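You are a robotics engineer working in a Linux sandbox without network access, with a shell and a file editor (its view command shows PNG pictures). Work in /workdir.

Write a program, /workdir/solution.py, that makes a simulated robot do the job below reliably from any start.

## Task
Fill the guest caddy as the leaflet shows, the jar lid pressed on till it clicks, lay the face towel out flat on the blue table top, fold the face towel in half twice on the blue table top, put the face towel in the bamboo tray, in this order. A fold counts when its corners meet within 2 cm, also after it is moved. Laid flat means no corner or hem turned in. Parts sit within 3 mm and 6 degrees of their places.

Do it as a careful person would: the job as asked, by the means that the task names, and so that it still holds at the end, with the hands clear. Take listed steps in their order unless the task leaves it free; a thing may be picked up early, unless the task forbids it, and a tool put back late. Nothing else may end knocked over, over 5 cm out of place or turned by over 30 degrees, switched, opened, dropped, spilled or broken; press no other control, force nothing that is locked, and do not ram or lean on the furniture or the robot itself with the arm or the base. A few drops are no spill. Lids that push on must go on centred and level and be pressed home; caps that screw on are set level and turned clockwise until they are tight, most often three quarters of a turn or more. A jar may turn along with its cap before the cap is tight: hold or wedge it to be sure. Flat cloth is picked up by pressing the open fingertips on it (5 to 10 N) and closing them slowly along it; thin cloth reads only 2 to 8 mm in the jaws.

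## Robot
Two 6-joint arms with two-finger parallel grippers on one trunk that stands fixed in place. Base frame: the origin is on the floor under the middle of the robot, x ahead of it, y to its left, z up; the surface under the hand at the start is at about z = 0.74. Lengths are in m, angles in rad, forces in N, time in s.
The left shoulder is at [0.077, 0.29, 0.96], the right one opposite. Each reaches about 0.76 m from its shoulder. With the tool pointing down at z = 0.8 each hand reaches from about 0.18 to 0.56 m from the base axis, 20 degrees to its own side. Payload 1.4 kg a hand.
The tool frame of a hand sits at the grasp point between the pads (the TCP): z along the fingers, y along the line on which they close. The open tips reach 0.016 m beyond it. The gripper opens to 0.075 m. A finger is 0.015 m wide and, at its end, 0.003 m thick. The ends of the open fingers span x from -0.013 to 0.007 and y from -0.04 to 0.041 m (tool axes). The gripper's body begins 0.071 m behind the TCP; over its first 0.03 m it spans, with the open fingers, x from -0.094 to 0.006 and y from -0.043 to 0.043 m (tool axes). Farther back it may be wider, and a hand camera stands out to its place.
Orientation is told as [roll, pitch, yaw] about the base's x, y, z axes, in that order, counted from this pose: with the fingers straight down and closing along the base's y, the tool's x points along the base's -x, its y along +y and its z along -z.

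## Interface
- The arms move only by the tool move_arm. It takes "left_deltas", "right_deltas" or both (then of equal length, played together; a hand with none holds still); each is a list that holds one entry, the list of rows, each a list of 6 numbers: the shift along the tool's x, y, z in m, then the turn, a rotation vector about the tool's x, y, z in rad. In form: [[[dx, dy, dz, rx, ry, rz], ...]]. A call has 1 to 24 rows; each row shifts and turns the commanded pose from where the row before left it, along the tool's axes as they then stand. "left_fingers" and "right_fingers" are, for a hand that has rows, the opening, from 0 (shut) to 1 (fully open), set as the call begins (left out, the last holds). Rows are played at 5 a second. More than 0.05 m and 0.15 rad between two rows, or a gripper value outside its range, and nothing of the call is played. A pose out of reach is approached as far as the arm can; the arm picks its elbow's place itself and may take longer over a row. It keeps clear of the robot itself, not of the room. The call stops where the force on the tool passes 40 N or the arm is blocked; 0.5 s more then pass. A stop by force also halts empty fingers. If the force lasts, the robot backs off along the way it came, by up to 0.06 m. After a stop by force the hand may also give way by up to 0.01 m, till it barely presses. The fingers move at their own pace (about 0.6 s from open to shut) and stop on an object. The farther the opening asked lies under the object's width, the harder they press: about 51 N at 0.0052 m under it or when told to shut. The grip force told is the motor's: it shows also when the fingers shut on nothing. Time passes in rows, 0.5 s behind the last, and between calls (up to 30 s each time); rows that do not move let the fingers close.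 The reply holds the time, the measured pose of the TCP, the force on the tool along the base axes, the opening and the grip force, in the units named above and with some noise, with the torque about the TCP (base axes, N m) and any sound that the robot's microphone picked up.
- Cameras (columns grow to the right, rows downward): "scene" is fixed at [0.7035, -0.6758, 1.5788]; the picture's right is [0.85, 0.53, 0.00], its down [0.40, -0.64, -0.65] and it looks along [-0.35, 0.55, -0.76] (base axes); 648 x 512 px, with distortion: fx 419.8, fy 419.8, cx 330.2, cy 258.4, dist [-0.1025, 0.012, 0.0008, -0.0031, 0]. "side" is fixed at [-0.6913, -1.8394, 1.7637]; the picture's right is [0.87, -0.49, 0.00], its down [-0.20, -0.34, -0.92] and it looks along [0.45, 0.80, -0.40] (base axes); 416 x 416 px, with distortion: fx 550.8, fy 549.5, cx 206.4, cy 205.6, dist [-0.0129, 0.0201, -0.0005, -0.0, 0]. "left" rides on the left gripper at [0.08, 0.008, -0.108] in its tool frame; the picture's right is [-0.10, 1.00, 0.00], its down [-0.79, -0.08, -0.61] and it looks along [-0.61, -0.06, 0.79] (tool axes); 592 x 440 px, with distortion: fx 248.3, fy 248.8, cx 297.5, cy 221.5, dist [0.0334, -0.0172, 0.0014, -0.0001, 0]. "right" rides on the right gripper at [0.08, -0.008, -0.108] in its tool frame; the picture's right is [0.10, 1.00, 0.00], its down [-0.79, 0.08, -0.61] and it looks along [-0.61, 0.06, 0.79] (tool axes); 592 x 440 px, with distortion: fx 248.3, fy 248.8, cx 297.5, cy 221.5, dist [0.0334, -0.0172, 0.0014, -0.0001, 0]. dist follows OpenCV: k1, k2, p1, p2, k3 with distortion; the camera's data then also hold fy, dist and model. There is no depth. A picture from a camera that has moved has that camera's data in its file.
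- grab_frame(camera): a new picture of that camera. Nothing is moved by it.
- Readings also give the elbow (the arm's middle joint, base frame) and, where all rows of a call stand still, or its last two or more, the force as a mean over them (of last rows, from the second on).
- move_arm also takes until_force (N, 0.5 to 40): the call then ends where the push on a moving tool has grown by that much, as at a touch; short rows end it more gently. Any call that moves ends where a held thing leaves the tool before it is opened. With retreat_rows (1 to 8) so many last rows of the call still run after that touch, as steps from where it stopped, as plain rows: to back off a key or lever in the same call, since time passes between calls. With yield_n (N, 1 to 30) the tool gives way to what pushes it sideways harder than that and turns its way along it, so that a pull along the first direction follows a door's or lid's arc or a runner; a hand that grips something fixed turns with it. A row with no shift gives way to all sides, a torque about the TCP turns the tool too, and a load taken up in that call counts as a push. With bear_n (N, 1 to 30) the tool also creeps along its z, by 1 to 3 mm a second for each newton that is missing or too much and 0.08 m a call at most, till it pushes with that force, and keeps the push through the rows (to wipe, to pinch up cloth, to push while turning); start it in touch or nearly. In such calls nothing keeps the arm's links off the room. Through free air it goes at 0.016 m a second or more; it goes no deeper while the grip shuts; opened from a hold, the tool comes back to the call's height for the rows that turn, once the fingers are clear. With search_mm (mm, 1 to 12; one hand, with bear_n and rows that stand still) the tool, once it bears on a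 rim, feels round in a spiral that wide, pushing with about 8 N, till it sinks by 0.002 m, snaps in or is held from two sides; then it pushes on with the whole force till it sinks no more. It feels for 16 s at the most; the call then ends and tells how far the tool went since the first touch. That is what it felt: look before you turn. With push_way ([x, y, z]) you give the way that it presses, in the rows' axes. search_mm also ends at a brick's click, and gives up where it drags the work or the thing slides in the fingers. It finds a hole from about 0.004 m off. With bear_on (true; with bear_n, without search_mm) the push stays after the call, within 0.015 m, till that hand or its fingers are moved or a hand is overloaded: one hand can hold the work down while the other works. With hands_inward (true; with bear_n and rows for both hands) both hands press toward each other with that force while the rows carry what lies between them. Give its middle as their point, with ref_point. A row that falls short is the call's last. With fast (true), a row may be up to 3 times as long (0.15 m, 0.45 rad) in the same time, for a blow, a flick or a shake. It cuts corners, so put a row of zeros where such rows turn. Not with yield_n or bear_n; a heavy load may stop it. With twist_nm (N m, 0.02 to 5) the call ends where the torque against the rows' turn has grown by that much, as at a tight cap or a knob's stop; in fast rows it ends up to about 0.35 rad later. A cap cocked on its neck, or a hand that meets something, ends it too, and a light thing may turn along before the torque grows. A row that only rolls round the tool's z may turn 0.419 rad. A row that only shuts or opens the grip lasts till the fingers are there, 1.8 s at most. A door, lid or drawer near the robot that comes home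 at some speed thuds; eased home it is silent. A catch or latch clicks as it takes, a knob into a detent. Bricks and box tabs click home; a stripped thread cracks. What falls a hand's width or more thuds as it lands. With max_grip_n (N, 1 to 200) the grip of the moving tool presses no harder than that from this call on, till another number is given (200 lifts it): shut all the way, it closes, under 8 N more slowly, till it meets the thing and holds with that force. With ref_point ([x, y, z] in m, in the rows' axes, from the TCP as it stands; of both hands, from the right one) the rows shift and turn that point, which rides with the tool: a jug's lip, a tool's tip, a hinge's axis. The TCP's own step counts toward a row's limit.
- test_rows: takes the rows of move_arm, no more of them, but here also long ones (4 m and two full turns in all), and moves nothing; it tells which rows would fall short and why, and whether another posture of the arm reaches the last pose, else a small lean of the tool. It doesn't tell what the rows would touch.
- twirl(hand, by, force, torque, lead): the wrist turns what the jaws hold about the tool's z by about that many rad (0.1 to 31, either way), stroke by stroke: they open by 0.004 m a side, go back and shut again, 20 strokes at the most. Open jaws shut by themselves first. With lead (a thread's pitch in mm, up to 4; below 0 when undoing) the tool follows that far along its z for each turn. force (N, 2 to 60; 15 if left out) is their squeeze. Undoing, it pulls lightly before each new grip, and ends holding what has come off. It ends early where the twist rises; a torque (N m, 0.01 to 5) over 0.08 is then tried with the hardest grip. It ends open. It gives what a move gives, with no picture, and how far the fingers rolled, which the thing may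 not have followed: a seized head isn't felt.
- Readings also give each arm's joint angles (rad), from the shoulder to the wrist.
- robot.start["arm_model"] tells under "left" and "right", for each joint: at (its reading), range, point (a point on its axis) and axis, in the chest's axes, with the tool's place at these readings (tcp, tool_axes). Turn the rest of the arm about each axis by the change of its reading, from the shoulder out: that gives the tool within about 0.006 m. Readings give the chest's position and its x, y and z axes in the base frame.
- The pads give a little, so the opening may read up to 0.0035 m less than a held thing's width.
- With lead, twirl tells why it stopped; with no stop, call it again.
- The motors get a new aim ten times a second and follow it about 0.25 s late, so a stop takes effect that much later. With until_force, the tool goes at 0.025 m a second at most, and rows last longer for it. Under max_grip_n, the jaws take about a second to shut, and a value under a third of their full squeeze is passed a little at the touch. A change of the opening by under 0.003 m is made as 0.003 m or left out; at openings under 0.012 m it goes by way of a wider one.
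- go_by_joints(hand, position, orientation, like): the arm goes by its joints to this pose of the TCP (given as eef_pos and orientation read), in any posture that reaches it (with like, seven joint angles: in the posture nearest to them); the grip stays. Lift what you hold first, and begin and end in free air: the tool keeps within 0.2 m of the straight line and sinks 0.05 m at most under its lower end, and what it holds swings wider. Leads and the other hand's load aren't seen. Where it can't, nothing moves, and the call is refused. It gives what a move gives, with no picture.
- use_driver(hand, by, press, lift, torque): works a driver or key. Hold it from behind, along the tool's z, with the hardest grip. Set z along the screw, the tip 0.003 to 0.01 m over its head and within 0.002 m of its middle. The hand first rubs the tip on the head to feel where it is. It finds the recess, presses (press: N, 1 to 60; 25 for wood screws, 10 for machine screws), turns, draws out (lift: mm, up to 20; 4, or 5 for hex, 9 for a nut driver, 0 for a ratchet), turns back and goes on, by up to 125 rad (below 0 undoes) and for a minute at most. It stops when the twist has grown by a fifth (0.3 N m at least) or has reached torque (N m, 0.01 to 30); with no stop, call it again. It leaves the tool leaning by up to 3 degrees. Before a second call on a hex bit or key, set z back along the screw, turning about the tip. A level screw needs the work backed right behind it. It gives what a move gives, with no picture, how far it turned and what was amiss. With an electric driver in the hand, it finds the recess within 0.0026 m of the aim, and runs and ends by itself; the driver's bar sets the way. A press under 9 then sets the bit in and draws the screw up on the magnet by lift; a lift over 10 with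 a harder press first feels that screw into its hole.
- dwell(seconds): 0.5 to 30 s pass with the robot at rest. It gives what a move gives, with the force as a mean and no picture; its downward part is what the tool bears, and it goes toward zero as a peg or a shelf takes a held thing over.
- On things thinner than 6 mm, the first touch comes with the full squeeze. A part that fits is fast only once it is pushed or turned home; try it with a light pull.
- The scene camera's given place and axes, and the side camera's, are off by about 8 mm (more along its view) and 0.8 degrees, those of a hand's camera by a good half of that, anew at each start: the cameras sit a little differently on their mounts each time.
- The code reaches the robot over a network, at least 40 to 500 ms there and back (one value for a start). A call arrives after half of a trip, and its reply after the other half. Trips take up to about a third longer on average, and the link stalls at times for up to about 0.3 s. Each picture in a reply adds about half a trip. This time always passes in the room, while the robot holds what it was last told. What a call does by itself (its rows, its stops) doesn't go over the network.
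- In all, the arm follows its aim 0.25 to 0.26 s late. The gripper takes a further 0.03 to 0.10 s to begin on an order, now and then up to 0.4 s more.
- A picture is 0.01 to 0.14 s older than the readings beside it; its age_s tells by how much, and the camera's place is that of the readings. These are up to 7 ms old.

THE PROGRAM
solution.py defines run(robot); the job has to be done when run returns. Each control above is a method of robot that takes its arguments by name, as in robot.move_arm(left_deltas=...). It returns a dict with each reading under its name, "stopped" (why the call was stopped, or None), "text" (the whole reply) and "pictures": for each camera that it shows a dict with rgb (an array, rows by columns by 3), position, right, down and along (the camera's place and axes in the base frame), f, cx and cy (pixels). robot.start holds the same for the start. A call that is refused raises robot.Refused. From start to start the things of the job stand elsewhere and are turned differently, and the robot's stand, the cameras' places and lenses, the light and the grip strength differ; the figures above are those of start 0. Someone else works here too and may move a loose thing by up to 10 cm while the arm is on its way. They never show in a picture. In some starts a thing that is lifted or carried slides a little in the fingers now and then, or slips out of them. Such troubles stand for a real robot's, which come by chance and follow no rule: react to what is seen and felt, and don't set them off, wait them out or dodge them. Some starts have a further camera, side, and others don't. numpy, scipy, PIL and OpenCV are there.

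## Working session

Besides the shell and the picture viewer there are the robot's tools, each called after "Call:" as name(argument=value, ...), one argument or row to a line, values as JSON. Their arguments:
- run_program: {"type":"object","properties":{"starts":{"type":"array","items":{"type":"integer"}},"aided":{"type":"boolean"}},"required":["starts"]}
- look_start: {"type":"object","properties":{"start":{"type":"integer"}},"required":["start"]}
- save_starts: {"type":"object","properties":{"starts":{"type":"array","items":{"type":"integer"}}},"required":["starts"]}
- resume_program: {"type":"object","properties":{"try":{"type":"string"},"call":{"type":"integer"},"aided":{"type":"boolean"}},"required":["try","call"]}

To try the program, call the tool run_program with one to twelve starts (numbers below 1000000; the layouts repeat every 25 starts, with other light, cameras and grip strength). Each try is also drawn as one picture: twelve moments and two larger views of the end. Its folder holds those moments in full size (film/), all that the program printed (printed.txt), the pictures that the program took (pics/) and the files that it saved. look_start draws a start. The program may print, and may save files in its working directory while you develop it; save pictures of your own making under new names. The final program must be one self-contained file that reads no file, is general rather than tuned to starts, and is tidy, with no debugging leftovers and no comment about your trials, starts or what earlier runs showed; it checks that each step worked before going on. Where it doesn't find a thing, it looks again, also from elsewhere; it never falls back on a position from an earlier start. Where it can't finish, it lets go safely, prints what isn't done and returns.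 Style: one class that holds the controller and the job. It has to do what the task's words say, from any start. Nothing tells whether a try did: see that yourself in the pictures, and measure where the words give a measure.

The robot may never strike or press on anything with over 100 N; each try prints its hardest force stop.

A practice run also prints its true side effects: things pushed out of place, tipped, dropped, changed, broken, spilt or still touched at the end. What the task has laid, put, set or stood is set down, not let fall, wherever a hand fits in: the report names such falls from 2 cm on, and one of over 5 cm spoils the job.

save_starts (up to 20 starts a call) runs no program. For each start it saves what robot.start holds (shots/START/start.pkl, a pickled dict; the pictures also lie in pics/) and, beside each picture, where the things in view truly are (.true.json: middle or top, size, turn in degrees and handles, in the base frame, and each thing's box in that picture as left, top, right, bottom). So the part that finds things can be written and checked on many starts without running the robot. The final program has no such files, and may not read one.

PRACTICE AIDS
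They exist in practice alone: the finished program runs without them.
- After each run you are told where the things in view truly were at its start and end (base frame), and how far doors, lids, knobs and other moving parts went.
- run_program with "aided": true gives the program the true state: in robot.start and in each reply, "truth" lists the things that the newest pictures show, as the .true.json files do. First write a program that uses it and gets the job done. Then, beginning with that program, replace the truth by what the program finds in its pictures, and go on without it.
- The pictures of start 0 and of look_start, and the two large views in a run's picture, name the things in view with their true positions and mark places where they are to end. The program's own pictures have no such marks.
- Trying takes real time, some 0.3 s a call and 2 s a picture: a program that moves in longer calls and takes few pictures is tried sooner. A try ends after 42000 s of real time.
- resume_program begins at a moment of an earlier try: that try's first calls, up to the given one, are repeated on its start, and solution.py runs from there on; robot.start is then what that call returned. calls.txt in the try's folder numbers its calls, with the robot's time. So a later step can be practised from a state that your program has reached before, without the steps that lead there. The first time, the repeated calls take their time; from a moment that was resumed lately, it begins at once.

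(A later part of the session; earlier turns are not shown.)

```bash
cd /workdir && python - <<'E'
import re
s=open('src/55_move.py').read()
old=s[s.index("            self.reading = self.robot.move_arm(**options)"):s.index("    def rows(self")]
new='''            self.reading = self.robot.move_arm(**options)
            stop = self.reading["stopped"] or next(
                (key for key in self.reading if "out of reach" in key), None)
            for hand in aims:
                self.aims[hand] = aims[hand][:first + 25][-1]
                if stop or "bear_n" in options:
                    self.aims[hand] = self.angles(hand)
                    self.adrift.add(hand)
            if stop:
                break
        return stop

'''
s=s.replace(old,new)
old=s[s.index("    def sync(self"):s.index("    def force(self")]
s=s.replace(old,'')
old=s[s.index("        aims = {}\n        for hand, poses in paths.items():\n            angles = self.route"):s.index("    def go(self")]
new='''        aims, ends = {}, {}
        for hand, poses in paths.items():
            angles = self.route(hand, poses, counts)
            lag, aims[hand] = np.clip(self.aims[hand] - angles[0], -LAG, LAG), []
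            for before, q in zip(angles, angles[1:]):
                lag = np.clip(lag + 4 * (q - before), -LAG, LAG)
                aims[hand].append(q + lag)
            if press:
                tcp, _, *joints = forward(self.arms[hand], angles[-1])
                push = -press * jacobian(tcp, *joints)[5] / STIFFNESS
                aims[hand] += [aims[hand][-1] + push * share for share in (0.34, 0.67, 1.0)]
            aims[hand] += aims[hand][-1:] * rest
            ends[hand] = angles[-1]
        stop = self.play(aims, **options)
        if not stop and not press and "bear_n" not in options:
            # After a stop the robot's aim is only roughly known; a free move shows where it is.
            for hand in self.adrift & set(paths):
                self.aims[hand] = self.aims[hand] + self.angles(hand) - ends[hand]
            self.adrift -= set(paths)
        return stop

'''
s=s.replace(old,new)
open('src/55_move.py','w').write(s)
s=open('src/50_core.py').read()
s=s.replace("        self.last_seen = dict(self.aims)\n","        self.adrift = set()\n        self.last_seen = dict(self.aims)\n")
open('src/50_core.py','w').write(s)
E
cat > dev/x4.py <<'E'
def main(robot):
    J = GuestCaddyJob(robot)
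    rng = np.random.default_rng(abs(int(robot.start['left_joint angles'][1] * 1000)))
    J.move({'left': [(np.array([0.3, 0.4, 1.0]), tool_axes(0.2, 0.05))], 'right': [(np.array([0.36, -0.3, 0.98]), tool_axes(0, 0.1))]})
    def rows(h, pose):
        p, a = forward(J.arms[h], J.aims[h])[:2]
        return [[[*((pose[0] - p) @ a), *rotvec(a.T @ pose[1])]]]
    out = []
    def test(poses):
        try: r = robot.r.test_rows(**{h + '_deltas': rows(h, P) for h, P in poses.items()})
        except robot.Refused as e: r = dict(text='REFUSED ' + str(e))
        out.append((poses, r['text']))
    n = 0
    while n < 220:
        P = (np.array([rng.uniform(0.15, 0.34), rng.uniform(-0.45, 0.05), rng.uniform(0.755, 1.12)]), tool_axes(rng.uniform(-1.6, 1.6), rng.uniform(-0.3, 0.8)))
        if reach(J.arms['right'], *P, 0.05)[1] < 5e-4: test({'right': P}); n += 1
    J.move({'left': [(np.array([0.36, 0.15, 0.98]), tool_axes(0, 0.1))], 'right': [(np.array([0.36, -0.15, 0.98]), tool_axes(0, 0.1))]})
    n = 0
    while n < 200:
        m = np.array([rng.uniform(0.33, 0.55), rng.uniform(-0.12, 0.12), rng.uniform(0.76, 0.95)]); d = rng.uniform(0.04, 0.09) * yawed(rng.uniform(-1.6, 1.6))[:, 1]
        poses = {h: (m + SIDE[h] * d, tool_axes(rng.uniform(-1.6, 1.6), rng.uniform(0, 0.7))) for h in HANDS}
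        if all(reach(J.arms[h], *poses[h], 0.05)[1] < 5e-4 for h in HANDS) and -0.03 < J.apart(poses) < 0.06: test(poses); n += 1
    pickle.dump(out, open('tests.pkl', 'wb'))
run = tapped(main)
E
dev/build.sh dev/x4.py
```

```text
1118 solution.py
```

Call:
run_program(
  starts=[6,15],
)

```text
start 6: the program ran to its end; ended at 106 s after 422 calls; force stops 0; side effects: none; picture: runs/010_start6/film.png
truly, at the start (base frame, m): tooth mug middle [0.426, 0.554, 0.782], turned 162.0 degrees; balm jar middle [0.328, 0.45, 0.767], turned 18.0 degrees; soap dish middle [0.294, 0.345, 0.753], turned 9.0 degrees; lotion bottle middle [0.255, 0.212, 0.784], turned -48.0 degrees; guest soap middle [0.258, 0.562, 0.751], turned 3.0 degrees; jar lid middle [0.385, 0.342, 0.747], turned -173.0 degrees; face towel middle [0.525, -0.006, 0.761], its own corners [[0.555, 0.11, 0.743], [0.57, -0.038, 0.743], [0.578, -0.097, 0.748], [0.406, 0.057, 0.749]], 33% lying open; blue table top top [0.58, 0.03, 0.74], turned -90.0 degrees; bamboo tray top [0.405, -0.32, 0.745], turned -90.0 degrees; bamboo tray middle [0.405, -0.32, 0.751], turned -90.0 degrees; guest caddy middle [0.48, 0.34, 0.751], turned -90.0 degrees
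truly, at the end (base frame, m): tooth mug middle [0.426, 0.554, 0.782], turned 162.0 degrees; balm jar middle [0.328, 0.45, 0.767], turned 18.0 degrees; soap dish middle [0.294, 0.345, 0.753], turned 9.0 degrees; lotion bottle middle [0.255, 0.212, 0.784], turned -48.0 degrees; guest soap middle [0.258, 0.562, 0.751], turned 3.0 degrees; jar lid middle [0.385, 0.342, 0.747], turned -173.0 degrees; face towel middle [0.525, -0.006, 0.761], its own corners [[0.555, 0.11, 0.743], [0.57, -0.038, 0.743], [0.578, -0.097, 0.748], [0.406, 0.057, 0.749]], 33% lying open; blue table top top [0.58, 0.03, 0.74], turned -90.0 degrees; bamboo tray top [0.405, -0.32, 0.745], turned -90.0 degrees; bamboo tray middle [0.405, -0.32, 0.751], turned -90.0 degrees; guest caddy middle [0.48, 0.34, 0.751], turned -90.0 degrees; leaflet middle [0.671, 0.308, 0.873], turned -93.0 degrees

start 15: the program ran to its end; ended at 155 s after 422 calls; force stops 0; side effects: none; picture: runs/010_start15/film.png
truly, at the start (base frame, m): tooth mug middle [0.229, 0.432, 0.782], turned -3.0 degrees; balm jar middle [0.325, 0.409, 0.767], turned -77.0 degrees; soap dish middle [0.297, 0.264, 0.753], turned -113.0 degrees; lotion bottle middle [0.22, 0.306, 0.784], turned -90.0 degrees; guest soap middle [0.224, 0.524, 0.751], turned -160.0 degrees; jar lid middle [0.39, 0.57, 0.747], turned -75.0 degrees; face towel middle [0.419, 0.001, 0.76], its own corners [[0.451, 0.113, 0.743], [0.476, -0.032, 0.743], [0.484, -0.084, 0.749], [0.282, 0.04, 0.748]], 35% lying open; blue table top top [0.53, 0.03, 0.74], turned -90.0 degrees; bamboo tray top [0.355, -0.32, 0.745], turned -90.0 degrees; guest caddy middle [0.43, 0.34, 0.751], turned -90.0 degrees; bamboo tray middle [0.355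, -0.32, 0.751], turned -90.0 degrees; leaflet middle [0.688, 0.348, 0.873], turned -107.0 degrees
truly, at the end (base frame, m): tooth mug middle [0.229, 0.432, 0.782], turned -3.0 degrees; balm jar middle [0.325, 0.409, 0.767], turned -77.0 degrees; soap dish middle [0.297, 0.264, 0.753], turned -113.0 degrees; lotion bottle middle [0.22, 0.306, 0.784], turned -90.0 degrees; guest soap middle [0.224, 0.524, 0.751], turned -160.0 degrees; jar lid middle [0.39, 0.57, 0.747], turned -75.0 degrees; face towel middle [0.419, 0.001, 0.76], its own corners [[0.451, 0.113, 0.743], [0.476, -0.032, 0.743], [0.484, -0.084, 0.749], [0.282, 0.04, 0.748]], 35% lying open; blue table top top [0.53, 0.03, 0.74], turned -90.0 degrees; bamboo tray top [0.355, -0.32, 0.745], turned -90.0 degrees; bamboo tray middle [0.355, -0.32, 0.751], turned -90.0 degrees; guest caddy middle [0.43, 0.34, 0.751], turned -90.0 degrees; leaflet middle [0.688, 0.348, 0.873], turned -107.0 degrees
```

```bash
cd /workdir && cat > dev/t_self.py <<'E'
from lib import *
import collections,re
T=[]
for r in ('010_start6','010_start15'):
    D=run_log(r); J=GuestCaddyJob(Fake(D['start']))
    T+=[(J,p,t) for p,t in pickle.load(open(f'runs/{r}/tests.pkl','rb'))]
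c=collections.Counter((len(p),re.sub(r'[-0-9.]+','#',t)[:260]) for J,p,t in T)
for k,v in c.most_common(14): print(v,k)
E
python dev/t_self.py
```

```text
377 (1, 'every row is in reach')
258 (2, 'every row is in reach')
41 (2, 'left hand would fall short: row # (row #: the arm would meet the other arm; short by # m and # rad; another posture of the arm reaches the last pose)\nright hand would fall short: row # (row #: the arm would meet the other arm; short by # m and # rad; another p')
33 (1, "right hand would fall short: row # (row #: the arm would meet the robot's body; short by # m and # rad; no clear posture reaches the last pose from here; it does with the tool turned by [#, #, #] rad about the base axes)")
29 (1, "right hand would fall short: row # (row #: the arm would meet the robot's body; short by # m and # rad; no clear posture reaches the last pose from here)")
28 (2, 'left hand would fall short: row # (row #: the arm would meet the other arm; short by # m and # rad; another posture of the arm reaches the last pose)')
14 (2, 'left hand would fall short: row # (row #: the arm would meet the other arm; short by # m and # rad; no clear posture reaches the last pose from here; it does with the tool turned by [#, #, #] rad about the base axes)')
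14 (2, 'left hand would fall short: row # (row #: the arm would meet the other arm; short by # m and # rad; another posture of the arm reaches the last pose)\nright hand would fall short: row # (row #: the arm would meet the other arm; short by # m and # rad; no clear ')
13 (2, 'right hand would fall short: row # (row #: the arm would meet the other arm; short by # m and # rad; no clear posture reaches the last pose from here; it does with the tool turned by [#, #, #] rad about the base axes)')
13 (2, 'right hand would fall short: row # (row #: the arm would meet the other arm; short by # m and # rad; another posture of the arm reaches the last pose)')
12 (2, 'left hand would fall short: row # (row #: the arm would meet the other arm; short by # m and # rad; no clear posture reaches the last pose from here; it does with the tool turned by [#, #, #] rad about the base axes)\nright hand would fall short: row # (row #: ')
4 (2, "left hand would fall short: row # (row #: the arm would meet the robot's body; short by # m and # rad; no clear posture reaches the last pose from here; it does with the tool turned by [#, #, #] rad about the base axes)")
3 (2, "right hand would fall short: row # (row #: the arm would meet the robot's body; short by # m and # rad; no clear posture reaches the last pose from here; it does with the tool turned by [#, #, #] rad about the base axes)")
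1 (1, "right hand would fall short: row # (row #: the arm would meet the robot's body; short by # m and # rad; another posture of the arm reaches the last pose)")
```

```bash
cd /workdir && cat >> dev/t_self.py <<'E'
print()
one=[(J,p['right'],'short' in t,t) for J,p,t in T if len(p)==1]
rows=[]
for J,P,bad,t in one:
    arm=J.arms['right']; q=reach(arm,*P)[0]; j=forward(arm,q)[2]
    pts=hand_points(*P,OPENING); links=resampled(j[3:],0.01,closed=False)[0]
    up=resampled(j[1:3],0.01,closed=False)[0]; base=j[0]+np.outer(np.arange(-0.04,0.05,0.01),UP)
    sh=re.search(r'short by ([0-9.]+)',t)
    rows.append([bad,gap(pts,[STAND]),gap(links,[STAND]),cdist(pts,base).min(),cdist(pts,up).min(),gap(pts,[TRUNK]),q[2],*P[0],float(sh[1]) if sh else 0])
R=np.array(rows); np.set_printoptions(precision=3)
for nm,k in (('stand',1),('linkstand',2),('base',3),('upper',4),('trunk',5)): print(nm,'good min',np.sort(R[R[:,0]==0,k])[:8])
b=R[R[:,0]==1]; print(b[np.argsort(-b[:,3])][:26,1:])
two=[(J.apart(p),'other arm' in t,re.search(r'short by ([0-9.]+)',t)) for J,p,t in T if len(p)==2]
a=np.array([(x,y) for x,y,z in two])
for lo in np.arange(-.03,.06,.01): m=(a[:,0]>=lo)&(a[:,0]<lo+.01); print('%.2f'%lo,m.sum(),a[m,1].mean().round(2),[z[1] for (x,y,z),k in zip(two,m) if k and y][:8])
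E
python dev/t_self.py | tail -42
```

```text
1 (1, "right hand would fall short: row # (row #: the arm would meet the robot's body; short by # m and # rad; another posture of the arm reaches the last pose)")

stand good min [-0.037 -0.037 -0.033 -0.03  -0.025 -0.025 -0.021 -0.02 ]
linkstand good min [0.066 0.072 0.083 0.086 0.086 0.086 0.087 0.09 ]
base good min [0.033 0.048 0.048 0.05  0.053 0.057 0.057 0.058]
upper good min [0.025 0.027 0.028 0.031 0.034 0.036 0.037 0.04 ]
trunk good min [-0.055 -0.055 -0.042 -0.041 -0.037 -0.019 -0.019 -0.002]
[[-0.     0.09   0.347  0.226  0.107  1.412  0.299  0.045  0.762  0.036]
 [-0.015  0.088  0.276  0.225  0.062  2.111  0.291 -0.044  0.757  0.078]
 [-0.035  0.103  0.274  0.229  0.061  2.127  0.291 -0.034  0.788  0.039]
 [-0.016  0.083  0.267  0.205  0.059  1.601  0.211  0.049  0.784  0.018]
 [-0.035  0.096  0.267  0.237  0.045  1.996  0.267  0.046  0.794  0.03 ]
 [-0.026  0.113  0.266  0.239  0.064  1.926  0.277  0.039  0.78   0.024]
 [-0.036  0.094  0.24   0.211  0.059  2.329  0.295 -0.04   0.813  0.041]
 [-0.026  0.1    0.219  0.202 -0.055  2.094  0.173 -0.031  0.854  0.018]
 [-0.033  0.083  0.205  0.197 -0.013  2.203  0.156 -0.025  0.83   0.065]
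 [-0.014  0.113  0.205  0.155  0.044  1.844  0.189 -0.012  0.851  0.024]
 [-0.025  0.067  0.188  0.17  -0.006  2.206  0.171 -0.043  0.802  0.039]
 [-0.028  0.094  0.187  0.174  0.024  2.272  0.181  0.034  0.843  0.047]
 [-0.036  0.057  0.172  0.156  0.01   2.582  0.231 -0.097  0.795  0.033]
 [-0.034  0.087  0.165  0.167 -0.007  2.497  0.17  -0.078  0.838  0.021]
 [-0.021  0.092  0.161  0.171  0.072  2.435  0.202 -0.075  0.818  0.019]
 [-0.018  0.097  0.155  0.147  0.072  2.408  0.206 -0.029  0.833  0.018]
 [-0.037  0.064  0.138  0.119  0.072  2.798  0.266 -0.196  0.783  0.047]
 [-0.037  0.078  0.138  0.127  0.042  2.716  0.227 -0.113  0.837  0.014]
 [-0.035  0.085  0.137  0.132 -0.026  2.448  0.168 -0.114  0.847  0.026]
 [-0.037  0.06   0.13   0.114  0.027  2.792  0.173 -0.082  0.82   0.049]
 [-0.025  0.071  0.12   0.13   0.075  2.687  0.2   -0.175  0.778  0.028]
 [-0.037  0.025  0.114  0.146  0.063  2.647  0.194 -0.076  0.76   0.062]
 [-0.015  0.135  0.112  0.133  0.143  2.626  0.306 -0.22   0.785  0.006]
 [-0.014  0.071  0.111  0.102  0.134  2.79   0.222 -0.224  0.778  0.016]
 [-0.037  0.038  0.105  0.106  0.319  2.772  0.157 -0.441  0.783  0.048]
 [-0.008  0.076  0.104  0.108  0.17   2.791  0.229 -0.335  0.78   0.005]]
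-0.03 34 0.79 ['0.058', '0.074', '0.083', '0.015', '0.021', '0.045', '0.032', '0.05']
-0.02 55 0.8 ['0.05', '0.009', '0.015', '0.019', '0.084', '0.02', '0.078', '0.028']
-0.01 245 0.25 ['0.004', '0.06', '0.015', '0.06', '0.012', '0.058', '0.034', '0.021']
0.00 33 0.06 ['0.026', '0.011']
0.01 20 0.0 []
0.02 4 0.0 []
0.03 8 0.0 []
0.04 1 0.0 []
0.05 0 nan []/workdir/dev/t_self.py:23: RuntimeWarning: Mean of empty slice.
  for lo in np.arange(-.03,.06,.01): m=(a[:,0]>=lo)&(a[:,0]<lo+.01); print('%.2f'%lo,m.sum(),a[m,1].mean().round(2),[z[1] for (x,y,z),k in zip(two,m) if k and y][:8])
numpy/_core/_methods.py:144: RuntimeWarning: invalid value encountered in scalar divide
  ret = ret.dtype.type(ret / rcount)
```

```bash
cd /workdir && cat >> dev/t_self.py <<'E'
print('====')
print(b[b[:,1]>-0.004][:,1:])
bad=R[:,0]==1
PTS=[hand_points(*P,OPENING) for J,P,_,_ in one]
far=R[:,3]>0.075
for half,sel in (('6',np.arange(len(R))<220),('15',np.arange(len(R))>=220)):
  res=[]
  for x in np.arange(0.1,0.2,0.01):
    for z0 in (0.78,0.81,0.84):
      for z1 in (0.86,0.88,0.9):
        S=solid(np.array([0,0,z0]),np.eye(3),(x,0.46,z1-z0)); g=np.array([gap(p,[S]) for p,s in zip(PTS,sel&far) if s]); bb=bad[sel&far]
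        res.append((int(((g<0)!=bb).sum()),int(((g>=0)&bb).sum()),round(x,2),z0,z1))
  print(half,sorted(res)[:5])
E
python dev/t_self.py 2>/dev/null| sed -n '/====/,$p'
```

```text
====
[[-0.     0.09   0.347  0.226  0.107  1.412  0.299  0.045  0.762  0.036]
 [ 0.045  0.191  0.051  0.034  0.245  2.399  0.166 -0.402  0.946  0.003]
 [ 0.022  0.123  0.015  0.005  0.215  2.657  0.2   -0.312  0.854  0.051]
 [ 0.012  0.157  0.008  0.006  0.159  2.716  0.161 -0.341  0.914  0.089]
 [ 0.005  0.119  0.045  0.029  0.203  2.465  0.189 -0.307  0.831  0.013]
 [ 0.008  0.166  0.008  0.005  0.104  2.579  0.161 -0.213  0.911  0.049]
 [ 0.074  0.218  0.017  0.005  0.116  2.496  0.18  -0.207  0.977  0.035]]
6 [(3, 0, np.float64(0.15), 0.78, 0.86), (4, 1, np.float64(0.15), 0.81, 0.86), (8, 5, np.float64(0.15), 0.84, 0.86), (8, 6, np.float64(0.14), 0.78, 0.86), (8, 6, np.float64(0.14), 0.81, 0.86)]
15 [(9, 5, np.float64(0.14), 0.78, 0.86), (9, 5, np.float64(0.14), 0.81, 0.86), (10, 6, np.float64(0.13), 0.78, 0.86), (10, 6, np.float64(0.13), 0.81, 0.86), (11, 3, np.float64(0.15), 0.78, 0.86)]
```

```bash
cd /workdir && python - <<'E'
import json
for t in json.load(open('shots/3/pics/000_scene.true.json' if __import__('os').path.exists('shots/3/pics/000_scene.true.json') else __import__('glob').glob('shots/3/**/*scene*.true.json',recursive=True)[0])): print(str(t)[:420])
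E
cat dev/cam.py | head -20
```

```text
time_s
things
import numpy as np, cv2, pickle, json
def load(s): return pickle.load(open(f'/workdir/shots/{s}/start.pkl','rb'))
def truth(s):
    T={}
    for c in ['scene','left','right','side']:
        try: d=json.load(open(f'/workdir/shots/{s}/pics/000_{c}.true.json'))
        except Exception: continue
        for t in d['things']:
            if 'centre' in t or t['name'].startswith('blue'): T[t['name']]=t
    return T
def project(p,P):
    P=np.asarray(P,float); sh=P.shape[:-1]
    R=np.array([p['right'],p['down'],p['along']],float)
    q=(P.reshape(-1,3)-np.array(p['position']))@R.T
    x=q[:,0]/q[:,2]; y=q[:,1]/q[:,2]
    k1,k2,p1,p2,k3=p.get('dist',[0]*5)
    r2=x*x+y*y; rad=1+k1*r2+k2*r2*r2+k3*r2**3
    xd=x*rad+2*p1*x*y+p2*(r2+2*x*x); yd=y*rad+p1*(r2+2*y*y)+2*p2*x*y
    return np.stack([p['f']*xd+p['cx'],p.get('fy',p['f'])*yd+p['cy']],-1).reshape(sh+(2,))
```

```bash
cd /workdir && python - <<'E'
import sys; sys.path.insert(0,'dev')
from lib import *
for t in json.load(open('shots/3/pics/000_scene.true.json'))['things']: print(str(t)[:330])
for s in range(25):
    T=layout(s); print(s,T['blue table top'].get('top',T['blue table top']) if 0 else np.array(T['guest caddy']['centre'][:2])+[.1,-.31], {NAMES[k]:[round(x,2) for x in v['centre'][:2]] for k,v in T.items() if k in NAMES and NAMES[k] in SEATS} if s<0 else sum(NAMES.get(k) in SEATS for k in T),end=' | ')
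E
```

```text
{'name': 'tooth mug', 'centre': [0.283, 0.421, 0.782], 'size': [0.054, 0.054, 0.085], 'yaw': 94.0, 'tilt': 0, 'foot_top_z': [0.74, 0.825], 'box': [114, 266, 157, 304]}
{'name': 'balm jar', 'centre': [0.324, 0.348, 0.767], 'size': [0.044, 0.043, 0.054], 'yaw': 14.0, 'tilt': 0, 'foot_top_z': [0.74, 0.795], 'box': [165, 262, 193, 289]}
{'name': 'soap dish', 'centre': [0.31, 0.159, 0.753], 'size': [0.052, 0.072, 0.026], 'yaw': -7.0, 'tilt': 0, 'foot_top_z': [0.74, 0.766], 'box': [245, 273, 286, 305]}
{'name': 'lotion bottle', 'centre': [0.242, 0.086, 0.784], 'size': [0.032, 0.031, 0.089], 'yaw': -118.0, 'tilt': 0, 'foot_top_z': [0.74, 0.829], 'box': [286, 305, 305, 332]}
{'name': 'guest soap', 'centre': [0.23, 0.29, 0.751], 'size': [0.037, 0.056, 0.022], 'yaw': 10.0, 'tilt': 0, 'foot_top_z': [0.74, 0.762], 'box': [182, 311, 212, 332]}
{'name': 'jar lid', 'centre': [0.292, 0.515, 0.747], 'size': [0.046, 0.046, 0.015], 'yaw': 51.0, 'tilt': 0, 'foot_top_z': [0.74, 0.755], 'box': [95, 275, 117, 296]}
{'name': 'face towel', 'centre': [0.388, 0.011, 0.76], 'corners': [[0.249, 0.05, 0.748], [0.317, -0.069, 0.746], [0.48, -0.023, 0.743], [0.421, 0.125, 0.757]], 'top_z': 0.803, 'own_corners': [[0.429, 0.119, 0.743], [0.445, -0.023, 0.743], [0.453, -0.076, 0.749], [0.249, 0.05, 0.748]], 'lies_open': 0.35, 'box': [287, 225, 379, 32
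{'name': 'blue table top', 'top': [0.53, 0.03, 0.74], 'size': [1.2, 0.73], 'yaw': -90.0}
{'name': 'bamboo tray', 'top': [0.355, -0.32, 0.745], 'size': [0.2, 0.2], 'yaw': -90.0}
{'name': 'bamboo tray', 'centre': [0.355, -0.32, 0.751], 'size': [0.21, 0.21, 0.022], 'yaw': -90.0, 'tilt': 0, 'foot_top_z': [0.74, 0.762], 'box': [439, 238, 546, 336]}
{'name': 'guest caddy', 'centre': [0.43, 0.34, 0.751], 'size': [0.26, 0.096, 0.022], 'yaw': -90.0, 'tilt': 0, 'foot_top_z': [0.74, 0.762], 'box': [134, 212, 253, 259]}
{'name': 'leaflet', 'centre': [0.617, 0.28, 0.873], 'size': [0.42, 0.193, 0.265], 'yaw': -95.0, 'tilt': 0, 'foot_top_z': [0.74, 1.005], 'box': [138, 73, 326, 218]}
0 [ 0.58 -0.07] 6 | 1 [ 0.63 -0.12] 6 | 2 [ 0.63 -0.02] 6 | 3 [0.53 0.03] 6 | 4 [0.58 0.03] 6 | 5 [ 0.68 -0.02] 6 | 6 [0.58 0.03] 6 | 7 [ 0.58 -0.17] 6 | 8 [ 0.58 -0.12] 6 | 9 [ 0.58 -0.02] 6 | 10 [ 0.58 -0.02] 6 | 11 [ 0.63 -0.07] 6 | 12 [0.58 0.03] 6 | 13 [ 0.63 -0.07] 6 | 14 [ 0.63 -0.17] 6 | 15 [0.53 0.03] 6 | 16 [0.53 0.03] 6 | 17 [ 0.53 -0.07] 6 | 18 [ 0.53 -0.12] 6 | 19 [ 0.68 -0.17] 6 | 20 [ 0.53 -0.02] 6 | 21 [0.63 0.03] 6 | Traceback (most recent call last):
  File "<stdin>", line 5, in <module>
KeyError: 'guest caddy'
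```

```bash
cd /workdir && python - <<'E'
s=open('src/37_body.py').read()
s=s.replace('''    block((0.055, 0.105), (-0.03, 0.03), (-0.145, -0.088)),
''','''    block((-0.022, 0.022), (-0.03, 0.03), (-0.025, 0.0), 0.015) @ rot([0.0, 0.66, 0.0])
    + [0.08, 0.0, -0.108],
''')
old=s[s.index("def gap(points"):s.index("def leaflet_solid")]
new='''def gaps(points, solids):
    """The least distance from the points to each of the solids; below zero inside it."""
    least = []
    for box in solids:
        out = np.abs((points - box.middle) @ box.axes) - box.half
        aside = norm(np.maximum(out[:, :2], 0)) + np.minimum(out[:, :2].max(1), 0) - box.corner
        out = np.column_stack([aside, out[:, 2]])
        least.append((norm(np.maximum(out, 0)) + np.minimum(out.max(1), 0)).min())
    return np.array(least)


def own_gap(arm, q):
    """The gap between a hand and its own upper arm and shoulder."""
    p, axes, joints, _ = forward(arm, q)
    upper = resampled(np.vstack([joints[0] - 0.05 * UP, joints[:3]]), 0.02, closed=False)[0]
    return cdist(HAND_BODY @ axes.T + p, upper).min() - 0.04


def arms_gap(arms, angles, opening):
    """The gap between the two arms at these joint angles."""
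    balls = []
    for hand in HANDS:
        p, axes, joints, _ = forward(arms[hand], angles[hand])
        links, points = resampled(joints[1:], 0.025, closed=False)[0], hand_points(p, axes, opening)
        balls.append((np.vstack([links, points]),
                      np.repeat([0.05, 0.008], [len(links), len(points)])))
    (left, left_radii), (right, right_radii) = balls
    return (cdist(left, right) - left_radii[:, None] - right_radii).min()


STAND = solid(np.array([0.0, 0.0, 0.77]), np.eye(3), (0.155, 0.46, 0.1))
TRUNK = solid(np.array([0.0, 0.0, 0.81]), np.eye(3), (0.06, 0.06, 0.8))


'''
s=s.replace(old,new)
open('src/37_body.py','w').write(s)

s=open('src/55_move.py').read()
old=s[s.index("    def route(self"):s.index("    def go(self")]
new='''    def route(self, hand, poses, counts):
        """Joint angles along even arcs round the shoulder through true poses, in so many steps."""
        arm, angles = self.true_arm(hand), [self.angles(hand)]
        for (p, axes), count in zip(poses, counts):
            begin, (end, miss) = angles[-1], reach(arm, p, axes, 0.02)
            if miss > 0.004:
                raise Trouble(f"the {hand} hand cannot reach {np.round(p, 3)}")
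            here, there = (forward(arm, q)[0] - arm.points[0] for q in (begin, end))
            swing = wrap(heading(there) - heading(here))
            for share in np.arange(1, count + 1) / count:
                q = begin + share * (end - begin)
                offset = yawed(share * swing) @ (here + share * (there @ yawed(swing) - here))
                angles.append(inverse(arm, arm.points[0] + offset, forward(arm, q)[1], q, 0.02)[0])
        return np.array(angles)

    def routes(self, paths, step):
        """Routes of equal length for hands that move together."""
        counts = []
        for hand, poses in paths.items():
            stops = [self.pose(hand), *poses]
            counts.append([max(1.0, norm(p2 - p1) / step, norm(rotvec(axes2 @ axes1.T)) / 0.12)
                           for (p1, axes1), (p2, axes2) in zip(stops, stops[1:])])
        counts = np.ceil(np.max(counts, 0) - 1e-3).astype(int)
        return {hand: self.route(hand, poses, counts) for hand, poses in paths.items()}

    def move(self, paths, step=0.035, press=0.0, rest=0, **options):
        """Moves hands through their lists of true poses, ahead of the joints' friction.

        With press they then push down with that force; rest adds rows that stand still.
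        """
        routes, aims = self.routes(paths, step), {}
        for hand, angles in routes.items():
            lag, aims[hand] = np.clip(self.aims[hand] - angles[0], -LAG, LAG), []
            for before, q in zip(angles, angles[1:]):
                lag = np.clip(lag + 4 * (q - before), -LAG, LAG)
                aims[hand].append(q + lag)
            if press:
                push = self.give(hand, angles[-1], -press * UP)
                aims[hand] += [aims[hand][-1] + push * share for share in (0.34, 0.67, 1.0)]
            aims[hand] += aims[hand][-1:] * rest
        stop = self.play(aims, **options)
        if not stop and not press and "bear_n" not in options:
            # After a stop the robot's aim is only roughly known; a free move shows where it is.
            for hand in self.adrift & set(paths):
                self.aims[hand] = self.aims[hand] + self.angles(hand) - routes[hand][-1]
            self.adrift -= set(paths)
        return stop

    def give(self, hand, q, force):
        """How far the aim has to lie beyond the joints for the tool to push with a force."""
        tcp, _, *joints = forward(self.arms[hand], q)
        return force @ jacobian(tcp, *joints)[3:] / STIFFNESS

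    def settle(self, hand, pose, within=0.001, tries=3):
        """Nudges a free hand till its readings put it at the pose."""
        for _ in range(tries):
            p, axes = self.pose(hand)
            if norm((pose[0] - p) * [1, 1, 0.5]) < within and norm(rotvec(pose[1] @ axes.T)) < 0.02:
                break
            q = self.angles(hand)
            wanted = inverse(self.true_arm(hand), *pose, q)[0]
            self.play({hand: [self.aims[hand] + wanted - q]})

'''
s=s.replace(old,new)
open('src/55_move.py','w').write(s)
E
cat > src/57_plan.py <<'E'

    # ------------------------------------------------------------------------ choosing poses

    def solids(self, *but):
        return self.fixed + [solid_of(name, thing) for name, thing in self.things.items()
                             if name not in but and name not in self.held]

    def reaches(self, hand, *poses):
        """Whether the arm takes these poses with something to spare."""
        arm = self.true_arm(hand)
        for p, axes in poses:
            q, miss = reach(arm, p + 0.012 * unit(p - arm.points[1]), axes, 0.08)
            if miss > 5e-4 or own_gap(arm, q) < 0.015:
                return False
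        return True

    def room(self, hand, pose, opening, rise, solids):
        """The gap that a hand keeps on its way down to a pose; -1 where it cannot get there."""
        least = min(gaps(hand_points(*raised(pose, height), opening), solids).min()
                    for height in (0.0, rise / 2, rise))
        return least if least > 0 and self.reaches(hand, pose, raised(pose, rise)) else -1.0

    def apart(self, poses, opening=OPENING):
        arms = {hand: self.true_arm(hand) for hand in HANDS}
        return arms_gap(arms, {hand: reach(arms[hand], *poses[hand])[0] for hand in HANDS}, opening)

    def bearing(self, hand, p):
        return heading(at(p, 0.0) - self.arms[hand].points[0])

    def lifted(self, hand, pose, level):
        """The pose raised to a level, and drawn in or out as far as the arm needs for that."""
        p, axes = pose
        inward = unit(at(self.arms[hand].points[0] - p, 0.0))
        for pull in sorted(np.arange(-0.08, 0.2, 0.02), key=abs):
            high = at(p, max(p[2], level)) + pull * inward, axes
            if self.reaches(hand, high):
                return high
        return pose

    def leeway(self, paths, opening):
        """By how much moving hands keep farther from things than they should; below 0 if not."""
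        routes = self.routes(paths, 0.02)
        arms = {hand: self.true_arm(hand) for hand in HANDS}
        angles, solids, table = {hand: self.angles(hand) for hand in HANDS}, self.solids(), []
        solids += [self.heap] if self.heap else []
        for stage in zip(*routes.values()):
            angles.update(zip(routes, stage))
            row = [[arms_gap(arms, angles, opening)]]
            for hand in routes:
                p, axes, joints, _ = forward(arms[hand], angles[hand])
                points = [hand_points(p, axes, opening)] + [
                    (np.vstack(SHAPES[name].bodies) @ grip.axes.T + grip.p) @ axes.T + p
                    for name, grip in self.held.items() if grip.hand == hand]
                row += [[own_gap(arms[hand], angles[hand])], gaps(np.vstack(points), solids),
                        gaps(joints[3:], solids) - 0.04]
            table.append(np.concatenate(row))
        wanted = np.minimum(0.02, np.minimum(table[0], table[-1]) - 0.004)
        return (np.array(table) - wanted).min()

    def travel(self, goals, opening=None, **options):
        """Takes hands to their poses by the lowest way that is clear."""
        ways = []
        for level in (0.0, 0.86, 0.9, 0.95, 1.0):
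            paths = {hand: [self.lifted(hand, pose, level) for pose in (self.pose(hand), goal)]
                     * (level > 0) + [goal] for hand, goal in goals.items()}
            ways.append((self.leeway(paths, opening or self.reading[[*goals][0] + "_opening"]), paths))
            if ways[-1][0] >= 0:
                break
        leeway, paths = max(ways, key=lambda way: way[0])
        if leeway < -0.012:
            raise Trouble("no clear way for the " + " and ".join(goals) + " hand")
        fingers = None if opening is None else dict.fromkeys(goals, opening)
        stop = self.move(paths, fingers=fingers, **options)
        if stop:
            raise Trouble(stop)

    def vantage(self, hand, points, yaws=(0.0, 0.4, -0.4, 0.8, -0.8, 1.2, -1.2), least=0.2):
        """A pose near and steep from which the hand's camera shows the points above its fingers."""
        points = np.atleast_2d(points)
        place, camera = self.cameras[hand]
        options = product(np.arange(least, 0.56, 0.025), (0.0, 0.12, 0.25, 0.4, 0.55), yaws)
        for far, pitch, yaw in sorted(options, key=lambda o: o[0] + 0.2 * o[1] + 0.04 * abs(o[2])):
            axes = tool_axes(yaw, pitch)
            eye = points.mean(0) - far * axes @ unit(np.array([-0.33, 0.0, 1.0]))
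            local = (points - eye) @ axes @ camera.T
            x, y = (local[:, :2] / local[:, 2:]).T
            pose = eye - axes @ place, axes
            if (np.abs(x).max() < 1.05 and y.min() > -0.84 and y.max() < -0.13
                    and pose[0][2] > SAFE
                    and self.room(hand, pose, OPENING, 0.0, self.solids()) > 0.025):
                return pose
        return None

    def rest_pose(self, hand):
        return np.array([0.29, SIDE[hand] * 0.42, 0.99]), tool_axes(SIDE[hand] * 0.3, 0.05)

    def park(self, *hands):
        """Takes empty hands out to their own sides."""
        goals = {hand: self.rest_pose(hand) for hand in hands
                 if norm(self.pose(hand)[0] - self.rest_pose(hand)[0]) > 0.03}
        if goals:
            self.travel(goals, OPENING)
E
cat > src/60_find.py <<'E'

    # ------------------------------------------------------------------------ finding things

    def survey(self, hands, shift=0.0):
        """Pictures from the hands' lookouts, or from beside them."""
        views = []
        for lookouts in zip(*(LOOKOUTS[hand] for hand in hands)):
            self.travel({hand: (np.array([x + 0.4 * shift, y - SIDE[hand] * shift, 0.99]),
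                                tool_axes(yaw + 4 * shift, pitch))
                         for hand, (x, y, yaw, pitch) in zip(hands, lookouts)}, OPENING)
            views += [self.look(hand) for hand in hands]
        for view in views:
            self.place_camera(view)
        return views

    def see_room(self, views):
        """Finds the table's front edge and the leaflet."""
        table, _ = plan_map(views, [colour_mask(view, ["table"]) for view in views], TABLE)
        white, _ = plan_map(views, [colour_mask(view, ["white"]) for view in views], TABLE)
        beyond, _ = plan_map(views, [view.light < -0.45 for view in views], TABLE)
        ahead = PLAN[..., 0] - self.things["caddy"].p[0]
        front = straight_edge(beyond * (ahead < -0.1), table)
        leaflet = straight_edge(table * (ahead > 0.0), white)
        if front is not None:
            self.table_front = front[:, 0].max()
        if leaflet is not None:
            self.leaflet = leaflet_solid(leaflet)
            self.fixed = [STAND, TRUNK, self.leaflet]

    def see_part(self, views, name, near=None):
        """Finds a part that stands on the table, anywhere or near a place; tells if it did."""
        def allowed(x, y):
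            point = np.array([[x, y, TABLE + 0.01]])
            return (0.14 < x < self.things["caddy"].p[0] + 0.2 and -0.3 < y < 0.68
                    and gaps(point, self.fixed[2:]).min(initial=1.0) > 0.0
                    and (near is None or norm(point[0, :2] - near[:2]) < 0.16))

        hidden, found = [self.covered(view, name) for view in views], []
        for view, mask in zip(views, hidden):
            thing = locate(view, name, blob_seeds(view, name, mask, allowed), mask)
            if thing and thing.score > 0.4 and all(norm(thing.p - f.p) > 0.01 for f in found):
                found.append(thing)
        for thing in found:
            seed = [*thing.p[:2], heading(thing.axes[:, 0])]
            again = [locate(view, name, [seed], mask) for view, mask in zip(views, hidden)]
            scores = [a.score if norm(a.p - thing.p) < 0.02 else 0.0 for a in again if a]
            thing.score = np.mean(sorted(scores)[-2:])
        best = max(found, key=lambda thing: thing.score, default=None)
        if best is None or best.score < 0.55:
            return False
        self.things[name] = best
        return True

    def fit_part(self, view, name):
        """Sharpens a standing part's place by its outline in a near view."""
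        thing = self.things[name]
        turn = 0.1 if SHAPES[name].period else 1e-4
        spread = np.diag([0.004, 0.004, turn, 0.004, 0.004, 0.0007]) ** 2
        fit = fit_thing(view, name, thing.p, thing.axes, spread, self.covered(view, name))
        if fit.share > 0.4:
            self.things[name] = Record(p=at(fit.p, thing.p[2]), axes=yawed(heading(fit.axes[:, 0])))
        return fit

    def find(self, names, hands=("left",)):
        """Looks for things from ever new places till all are found."""
        for shift in (0.0, 0.05, -0.05):
            views = self.survey(hands, shift)
            if "caddy" in self.things:
                if self.leaflet is None:
                    self.see_room(views)
                for name in names:
                    if name in SEATS and name not in self.things:
                        self.see_part(views, name)
            if all(name in self.things for name in names):
                return views
        raise Trouble("cannot find the " + ", ".join(n for n in names if n not in self.things))
E
cat > src/65_parts.py <<'E'

    # ------------------------------------------------------------------------ the caddy's parts

    def seat(self, name):
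        """The pose in which a part belongs."""
        caddy, (along, height) = self.things["caddy"], SEATS[name]
        return Record(p=caddy.p + caddy.axes @ [0.0, along, height], axes=caddy.axes)

    def hold_pose(self, name, thing, yaw, pitch):
        axes = tool_axes(yaw, pitch)
        return thing.p + HOLDS[name].height * UP - axes @ PAD, axes

    def best_hold(self, name, thing, pitch, slack, but):
        """The yaw at which the left hand best gets round a part, and how good that is."""
        facing = self.bearing("left", thing.p)
        yaws = facing + np.arange(-2.0, 2.01, 0.2)
        if SHAPES[name].period:
            yaws = heading(thing.axes[:, 0]) + np.array([0.0, np.pi])
        best, solids = (-1.0, 0.0), self.solids(name, *but)
        for yaw in sorted(wrap(yaws - facing) + facing, key=lambda y: abs(y - facing / 2)):
            bias = 0.002 * abs(yaw - facing / 2)
            if best[0] > 0.014 - bias:
                break
            room = self.room("left", self.hold_pose(name, thing, yaw, pitch),
                             HOLDS[name].width + slack, HOLDS[name].rise, solids)
            best = max(best, (min(room, 0.014) - bias, yaw))
        return best

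    def plan_hold(self, name, goal):
        """The hand's pitch, its yaw at the part, and its yaw at the goal; None if none will do."""
        plans = []
        for pitch in PITCHES:
            take, yaw = self.best_hold(name, self.things[name], pitch, 0.024, ())
            put, put_yaw = self.best_hold(name, goal, pitch, 0.01, HOLDS[name].bed)
            if min(take, put) > -0.5:
                plans.append((min(take, put) + 0.2 * (take + put) - 0.008 * abs(pitch),
                              Record(pitch=pitch, yaw=yaw, put_yaw=put_yaw, take=take, put=put)))
        return max(plans, key=lambda plan: plan[0])[1] if plans else None

    def pick(self, name, goal):
        """Takes a part off the table in a hold that also suits its goal."""
        hand, hold = "left", HOLDS[name]
        opening = min(OPENING, hold.width + 0.024)
        for _ in range(5):
            if name not in self.things:
                self.find([name])
            plan, before = self.plan_hold(name, goal), self.things[name]
            if plan is None:
                raise Trouble(f"no way to take the {name}")
            pose = self.hold_pose(name, before, plan.yaw, plan.pitch)
            self.travel({hand: raised(pose, hold.rise)}, opening)
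            view = self.look(hand)
            if not self.see_part([view], name, before.p):
                del self.things[name]
                continue
            self.fit_part(view, name)
            thing = self.things[name]
            turn = wrap(heading(thing.axes[:, 0]) - heading(before.axes[:, 0]), np.pi)
            turn *= bool(SHAPES[name].period)
            if norm(thing.p - before.p) < 0.012 and abs(turn) < 0.25:
                break
        else:
            raise Trouble(f"the {name} does not stay put")
        pose = self.hold_pose(name, thing, plan.yaw + turn, plan.pitch)
        self.go(hand, raised(pose, hold.rise - 0.005), raised(pose, 0.002), step=0.015)
        self.settle(hand, pose, 0.002, 2)
        self.fit_part(self.look(hand), name)
        p, axes = self.pose(hand)
        thing = self.things[name]
        self.grip({hand: 0.0}, max_grip_n=hold.force)
        if abs(self.reading[hand + "_opening"] - hold.width + 0.001) > 0.005:
            self.grip({hand: opening}, rows=2)
            self.go(hand, raised(pose, hold.rise), step=0.02)
            raise Trouble(f"missed the {name}")
        across = yawed(heading(axes[:, 1]) - np.pi / 2)
        middle = (thing.p + hold.height * UP - p) @ axes * [1, 0, 1]
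        self.held[name] = Record(hand=hand, p=middle - hold.height * axes[2], axes=axes.T @ across,
                                 spread=np.diag([0.01, 0.04, 0.02, 0.002, 0.0007, 0.0015]) ** 2)
        stop = self.go(hand, raised(pose, hold.rise), step=0.015)
        if stop:
            raise Trouble(stop)
        return plan

    def see_held(self, view, name):
        """Fits the part in the fingers."""
        grip = self.held[name]
        turn = np.kron(np.eye(2), view.tool)
        fit = fit_thing(view, name, view.tcp + view.tool @ grip.p, view.tool @ grip.axes,
                        turn @ grip.spread @ turn.T, self.covered(view, name))
        if fit.share > 0.4:
            grip.p, grip.axes = (fit.p - view.tcp) @ view.tool, view.tool.T @ fit.axes
        return fit

    def carry_pose(self, name, goal, yaw):
        """The pose of the hand, facing about this way, that has the held part at the goal."""
        grip = self.held[name]
        axes = goal.axes @ grip.axes.T
        turn = wrap(yaw - heading(axes[:, 1]) + np.pi / 2)
        if SHAPES[name].period:
            turn = np.pi * round(turn / np.pi)
        axes = yawed(turn) @ axes
        return goal.p - axes @ grip.p, axes

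    def insert(self, name, yaw):
        """Sets the held part into its seat."""
        hand, hold = "left", HOLDS[name]
        over = hold.depth + 0.008
        self.travel({hand: raised(self.carry_pose(name, self.seat(name), yaw), over + 0.008)})
        for _ in range(2):
            self.see_held(self.look(hand), name)
            pose = self.carry_pose(name, self.seat(name), yaw)
            self.go(hand, raised(pose, over), step=0.01)
            self.settle(hand, raised(pose, over))
        self.go(hand, pose, step=0.005, press=4.0, rest=1)
        self.look(hand)
        if self.pose(hand)[0][2] - pose[0][2] > hold.depth / 2:
            self.play({hand: [self.aims[hand]] * 2}, bear_n=8.0, search_mm=5.0,
                      push_way=list(-self.pose(hand)[1][2]))
            self.look(hand)
        if name == "lid":
            for force in (12.0, 22.0, 32.0):
                self.go(hand, self.pose(hand), press=force, rest=1)
        self.go(hand, self.pose(hand))
        self.grip({hand: hold.width + 0.01}, rows=2)
        del self.held[name]
        self.things[name] = self.seat(name)
        self.go(hand, raised(self.pose(hand), hold.rise), step=0.015)
        self.look(hand)

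    def fill_caddy(self):
        for name in SEATS:
            self.insert(name, self.pick(name, self.seat(name)).put_yaw)
E
python - <<'E'
s=open('/workdir/src/50_core.py').read()
s=s.replace("        self.table_front = None\n","        self.table_front = self.leaflet = self.heap = None\n")
s=s.replace('''

class GuestCaddyJob''','''
# Where the hands look from at first: x, y, yaw and pitch.
LOOKOUTS = {
    "left": [(0.38, 0.26, 0.0, 0.25), (0.37, 0.42, 1.2, 0.0), (0.36, 0.2, -1.1, 0.0),
             (0.27, 0.44, 0.1, 0.0)],
    "right": [(0.29, -0.36, 0.0, 0.05), (0.39, -0.42, -0.9, 0.0), (0.38, -0.34, 0.9, 0.0),
              (0.39, -0.08, 0.8, 0.25)]}
PITCHES = (0.0, 0.15, 0.3, 0.45, 0.6, 0.7, -0.2, -0.4)


class GuestCaddyJob''')
open('/workdir/src/50_core.py','w').write(s)
s=open('/workdir/src/20_shapes.py').read()
s=s.replace('''
# The open finger on''','''

def hold(name, height, width, depth, bed=("caddy",), force=25.0):
    """How a part is held: the height of the fingers' ends over its foot and its width there;
    how deep it goes into its seat, and what the fingers may come near to there."""
    return Record(height=height, width=width, depth=depth, bed=bed, force=force,
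                  rise=SHAPES[name].size[2] - height + 0.03)


HOLDS = {"dish": hold("dish", 0.016, 0.052, 0.014),
         "soap": hold("soap", 0.011, 0.037, 0.012, ("caddy", "dish")),
         "jar": hold("jar", 0.028, 0.044, 0.014),
         "lid": hold("lid", 0.004, 0.046, 0.012, ("jar",)),
         "bottle": hold("bottle", 0.042, 0.032, 0.014),
         "mug": hold("mug", 0.064, 0.053, 0.014)}

# The open finger on''')
open('/workdir/src/20_shapes.py','w').write(s)
s=open('/workdir/src/37_body.py').read()
s=s.replace("in the tool frame\n","in the tool frame\nPAD = np.array([-0.002, 0.0, 0.016])  # where the pads take a part, at their ends\n",1)
open('/workdir/src/37_body.py','w').write(s)
E
cat > dev/t_plan.py <<'E'
from lib import *
def true_job(s):
    J=GuestCaddyJob(Fake(load(s%25))); T=layout(s)
    if 'guest caddy' not in T or 'leaflet' not in T: return None,None
    for k,t in T.items():
        if NAMES.get(k) in SHAPES: p,a=true_pose(t); J.things[NAMES[k]]=Record(p=p,axes=a)
    t=T['leaflet']; a=yawed(np.radians(t['yaw']+90)); m=np.array(t['centre'])-a[:,0]*.0965
    J.leaflet=leaflet_solid(np.array([m-.21*a[:,1],m+.21*a[:,1]])[:,:2]); J.fixed=[STAND,TRUNK,J.leaflet]
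    J.table_front=J.things['caddy'].p[0]+.1-.375
    return J,T
if __name__=='__main__':
  for s in range(25):
    J,T=true_job(s)
    if J is None or not all(n in J.things for n in SEATS): print(s,'incomplete'); continue
    t0=time.time(); out=[]
    for n in SEATS:
        P=J.plan_hold(n,J.seat(n)); p=J.things[n].p
        out.append('%s NONE(%.2f,%.2f)'%(n,*p[:2]) if P is None else '%s %.2f %+.1f %+.1f %2.0f %2.0f'%(n[:2],P.pitch,P.yaw,P.put_yaw,P.take*1000,P.put*1000)); J.things[n]=J.seat(n)
    print(s,J.things['caddy'].p[:2],' | '.join(out),'%.0fs'%(time.time()-t0))
E
python dev/t_plan.py
```

```text
0 [0.48 0.24] di 0.00 -0.2 -0.0  9 14 | so 0.15 -0.4 -0.0 13 14 | ja 0.00 -0.3 -1.1 14 12 | li 0.00 +1.0 -0.1 12 14 | bo 0.00 -0.6 +0.0 13 14 | mu 0.00 +0.1 -0.7 14 12 3s
1 incomplete
2 incomplete
3 [0.43 0.34] di 0.00 +1.4 +0.0 11 14 | so -0.20 -1.4 +0.0  8 14 | ja 0.00 -0.2 +1.0 13 12 | li 0.00 +0.5 +0.2 14 14 | bo 0.00 -0.5 -0.1 14 14 | mu 0.00 +0.3 +0.9 14 12 3s
4 [0.48 0.34] di 0.00 -0.1 +0.0 14 14 | so 0.00 +0.9 +0.0 12 14 | ja 0.15 +0.5 +1.0 13 12 | li 0.00 -0.8 +0.2 13 14 | bo 0.00 -0.2 -0.1 14 14 | mu 0.00 +0.3 +0.9 14 12 3s
5 incomplete
6 [0.48 0.34] di 0.00 -1.4 -0.0 11 14 | so 0.00 +1.6 -0.0 12 14 | ja 0.00 +0.3 +1.0 14 12 | li 0.15 +0.1 +0.2 14 14 | bo 0.00 -0.2 -0.1 14 14 | mu 0.00 +0.2 +0.9 14 12 3s
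7 incomplete
8 incomplete
9 incomplete
10 [0.48 0.29] di 0.00 -1.3 +0.0 11 14 | so 0.00 +0.2 +0.0 14 14 | ja 0.00 -0.4 -0.9 14 12 | li 0.30 +1.0 +0.1 11 14 | bo 0.00 -0.1 -0.0 14 14 | mu 0.00 +0.0 +1.0 14 12 3s
11 incomplete
12 incomplete
13 [0.53 0.24] di 0.15 -0.2 -0.0 14 14 | so 0.15 -0.6 -0.0 13 14 | ja 0.00 -0.0 -1.1 14 12 | li 0.00 -0.0 +0.7 14 12 | bo 0.30 -0.1 -0.1 14 14 | mu 0.00 +0.1 -1.1 14 12 4s
14 incomplete
15 [0.43 0.34] di 0.00 -0.4 -0.0 13 14 | so 0.00 +1.9 -0.0 11 14 | ja 0.00 +0.2 +1.0 14 12 | li 0.00 +0.3 +0.2 14 14 | bo 0.00 -0.6 -0.1 13 14 | mu 0.00 +0.3 +0.9 14 12 3s
16 [0.43 0.34] di 0.00 +1.6 -0.0 11 14 | so 0.00 -1.3 -0.0 11 14 | ja -0.20 -0.2 +1.0 14 12 | li 0.00 -0.4 +0.2 14 14 | bo 0.00 +0.3 -0.1 14 14 | mu 0.15 +0.3 +0.9 14 12 3s
17 [0.43 0.24] di 0.00 -1.1 +0.0 13 14 | so 0.00 -1.0 +0.0 12 14 | ja -0.20 -0.5 +0.9 14 12 | li -0.40 -0.9 +0.9  2 12 | bo 0.00 +0.0 -0.2 14 14 | mu 0.00 +0.3 -0.7 14 12 3s
18 [0.43 0.19] di 0.00 -0.7 -0.0  1 14 | soap NONE(0.19,0.21) | ja 0.00 -0.3 -1.0 14 12 | li 0.00 -1.7 -0.0 11 14 | bo 0.00 -0.4 -0.3 14 14 | mu 0.00 +0.1 -0.6 14 12 3s
19 incomplete
20 incomplete
21 incomplete
22 incomplete
23 [0.43 0.19] di 0.00 -0.8 +0.0 13 14 | so 0.00 -0.3 +0.0 14 14 | ja -0.20 -0.5 +1.0 14 12 | li 0.00 -0.7 -0.0 14 14 | bo 0.00 +0.0 -0.3 14 14 | mu 0.00 +0.1 -0.6 14 12 3s
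24 incomplete
```

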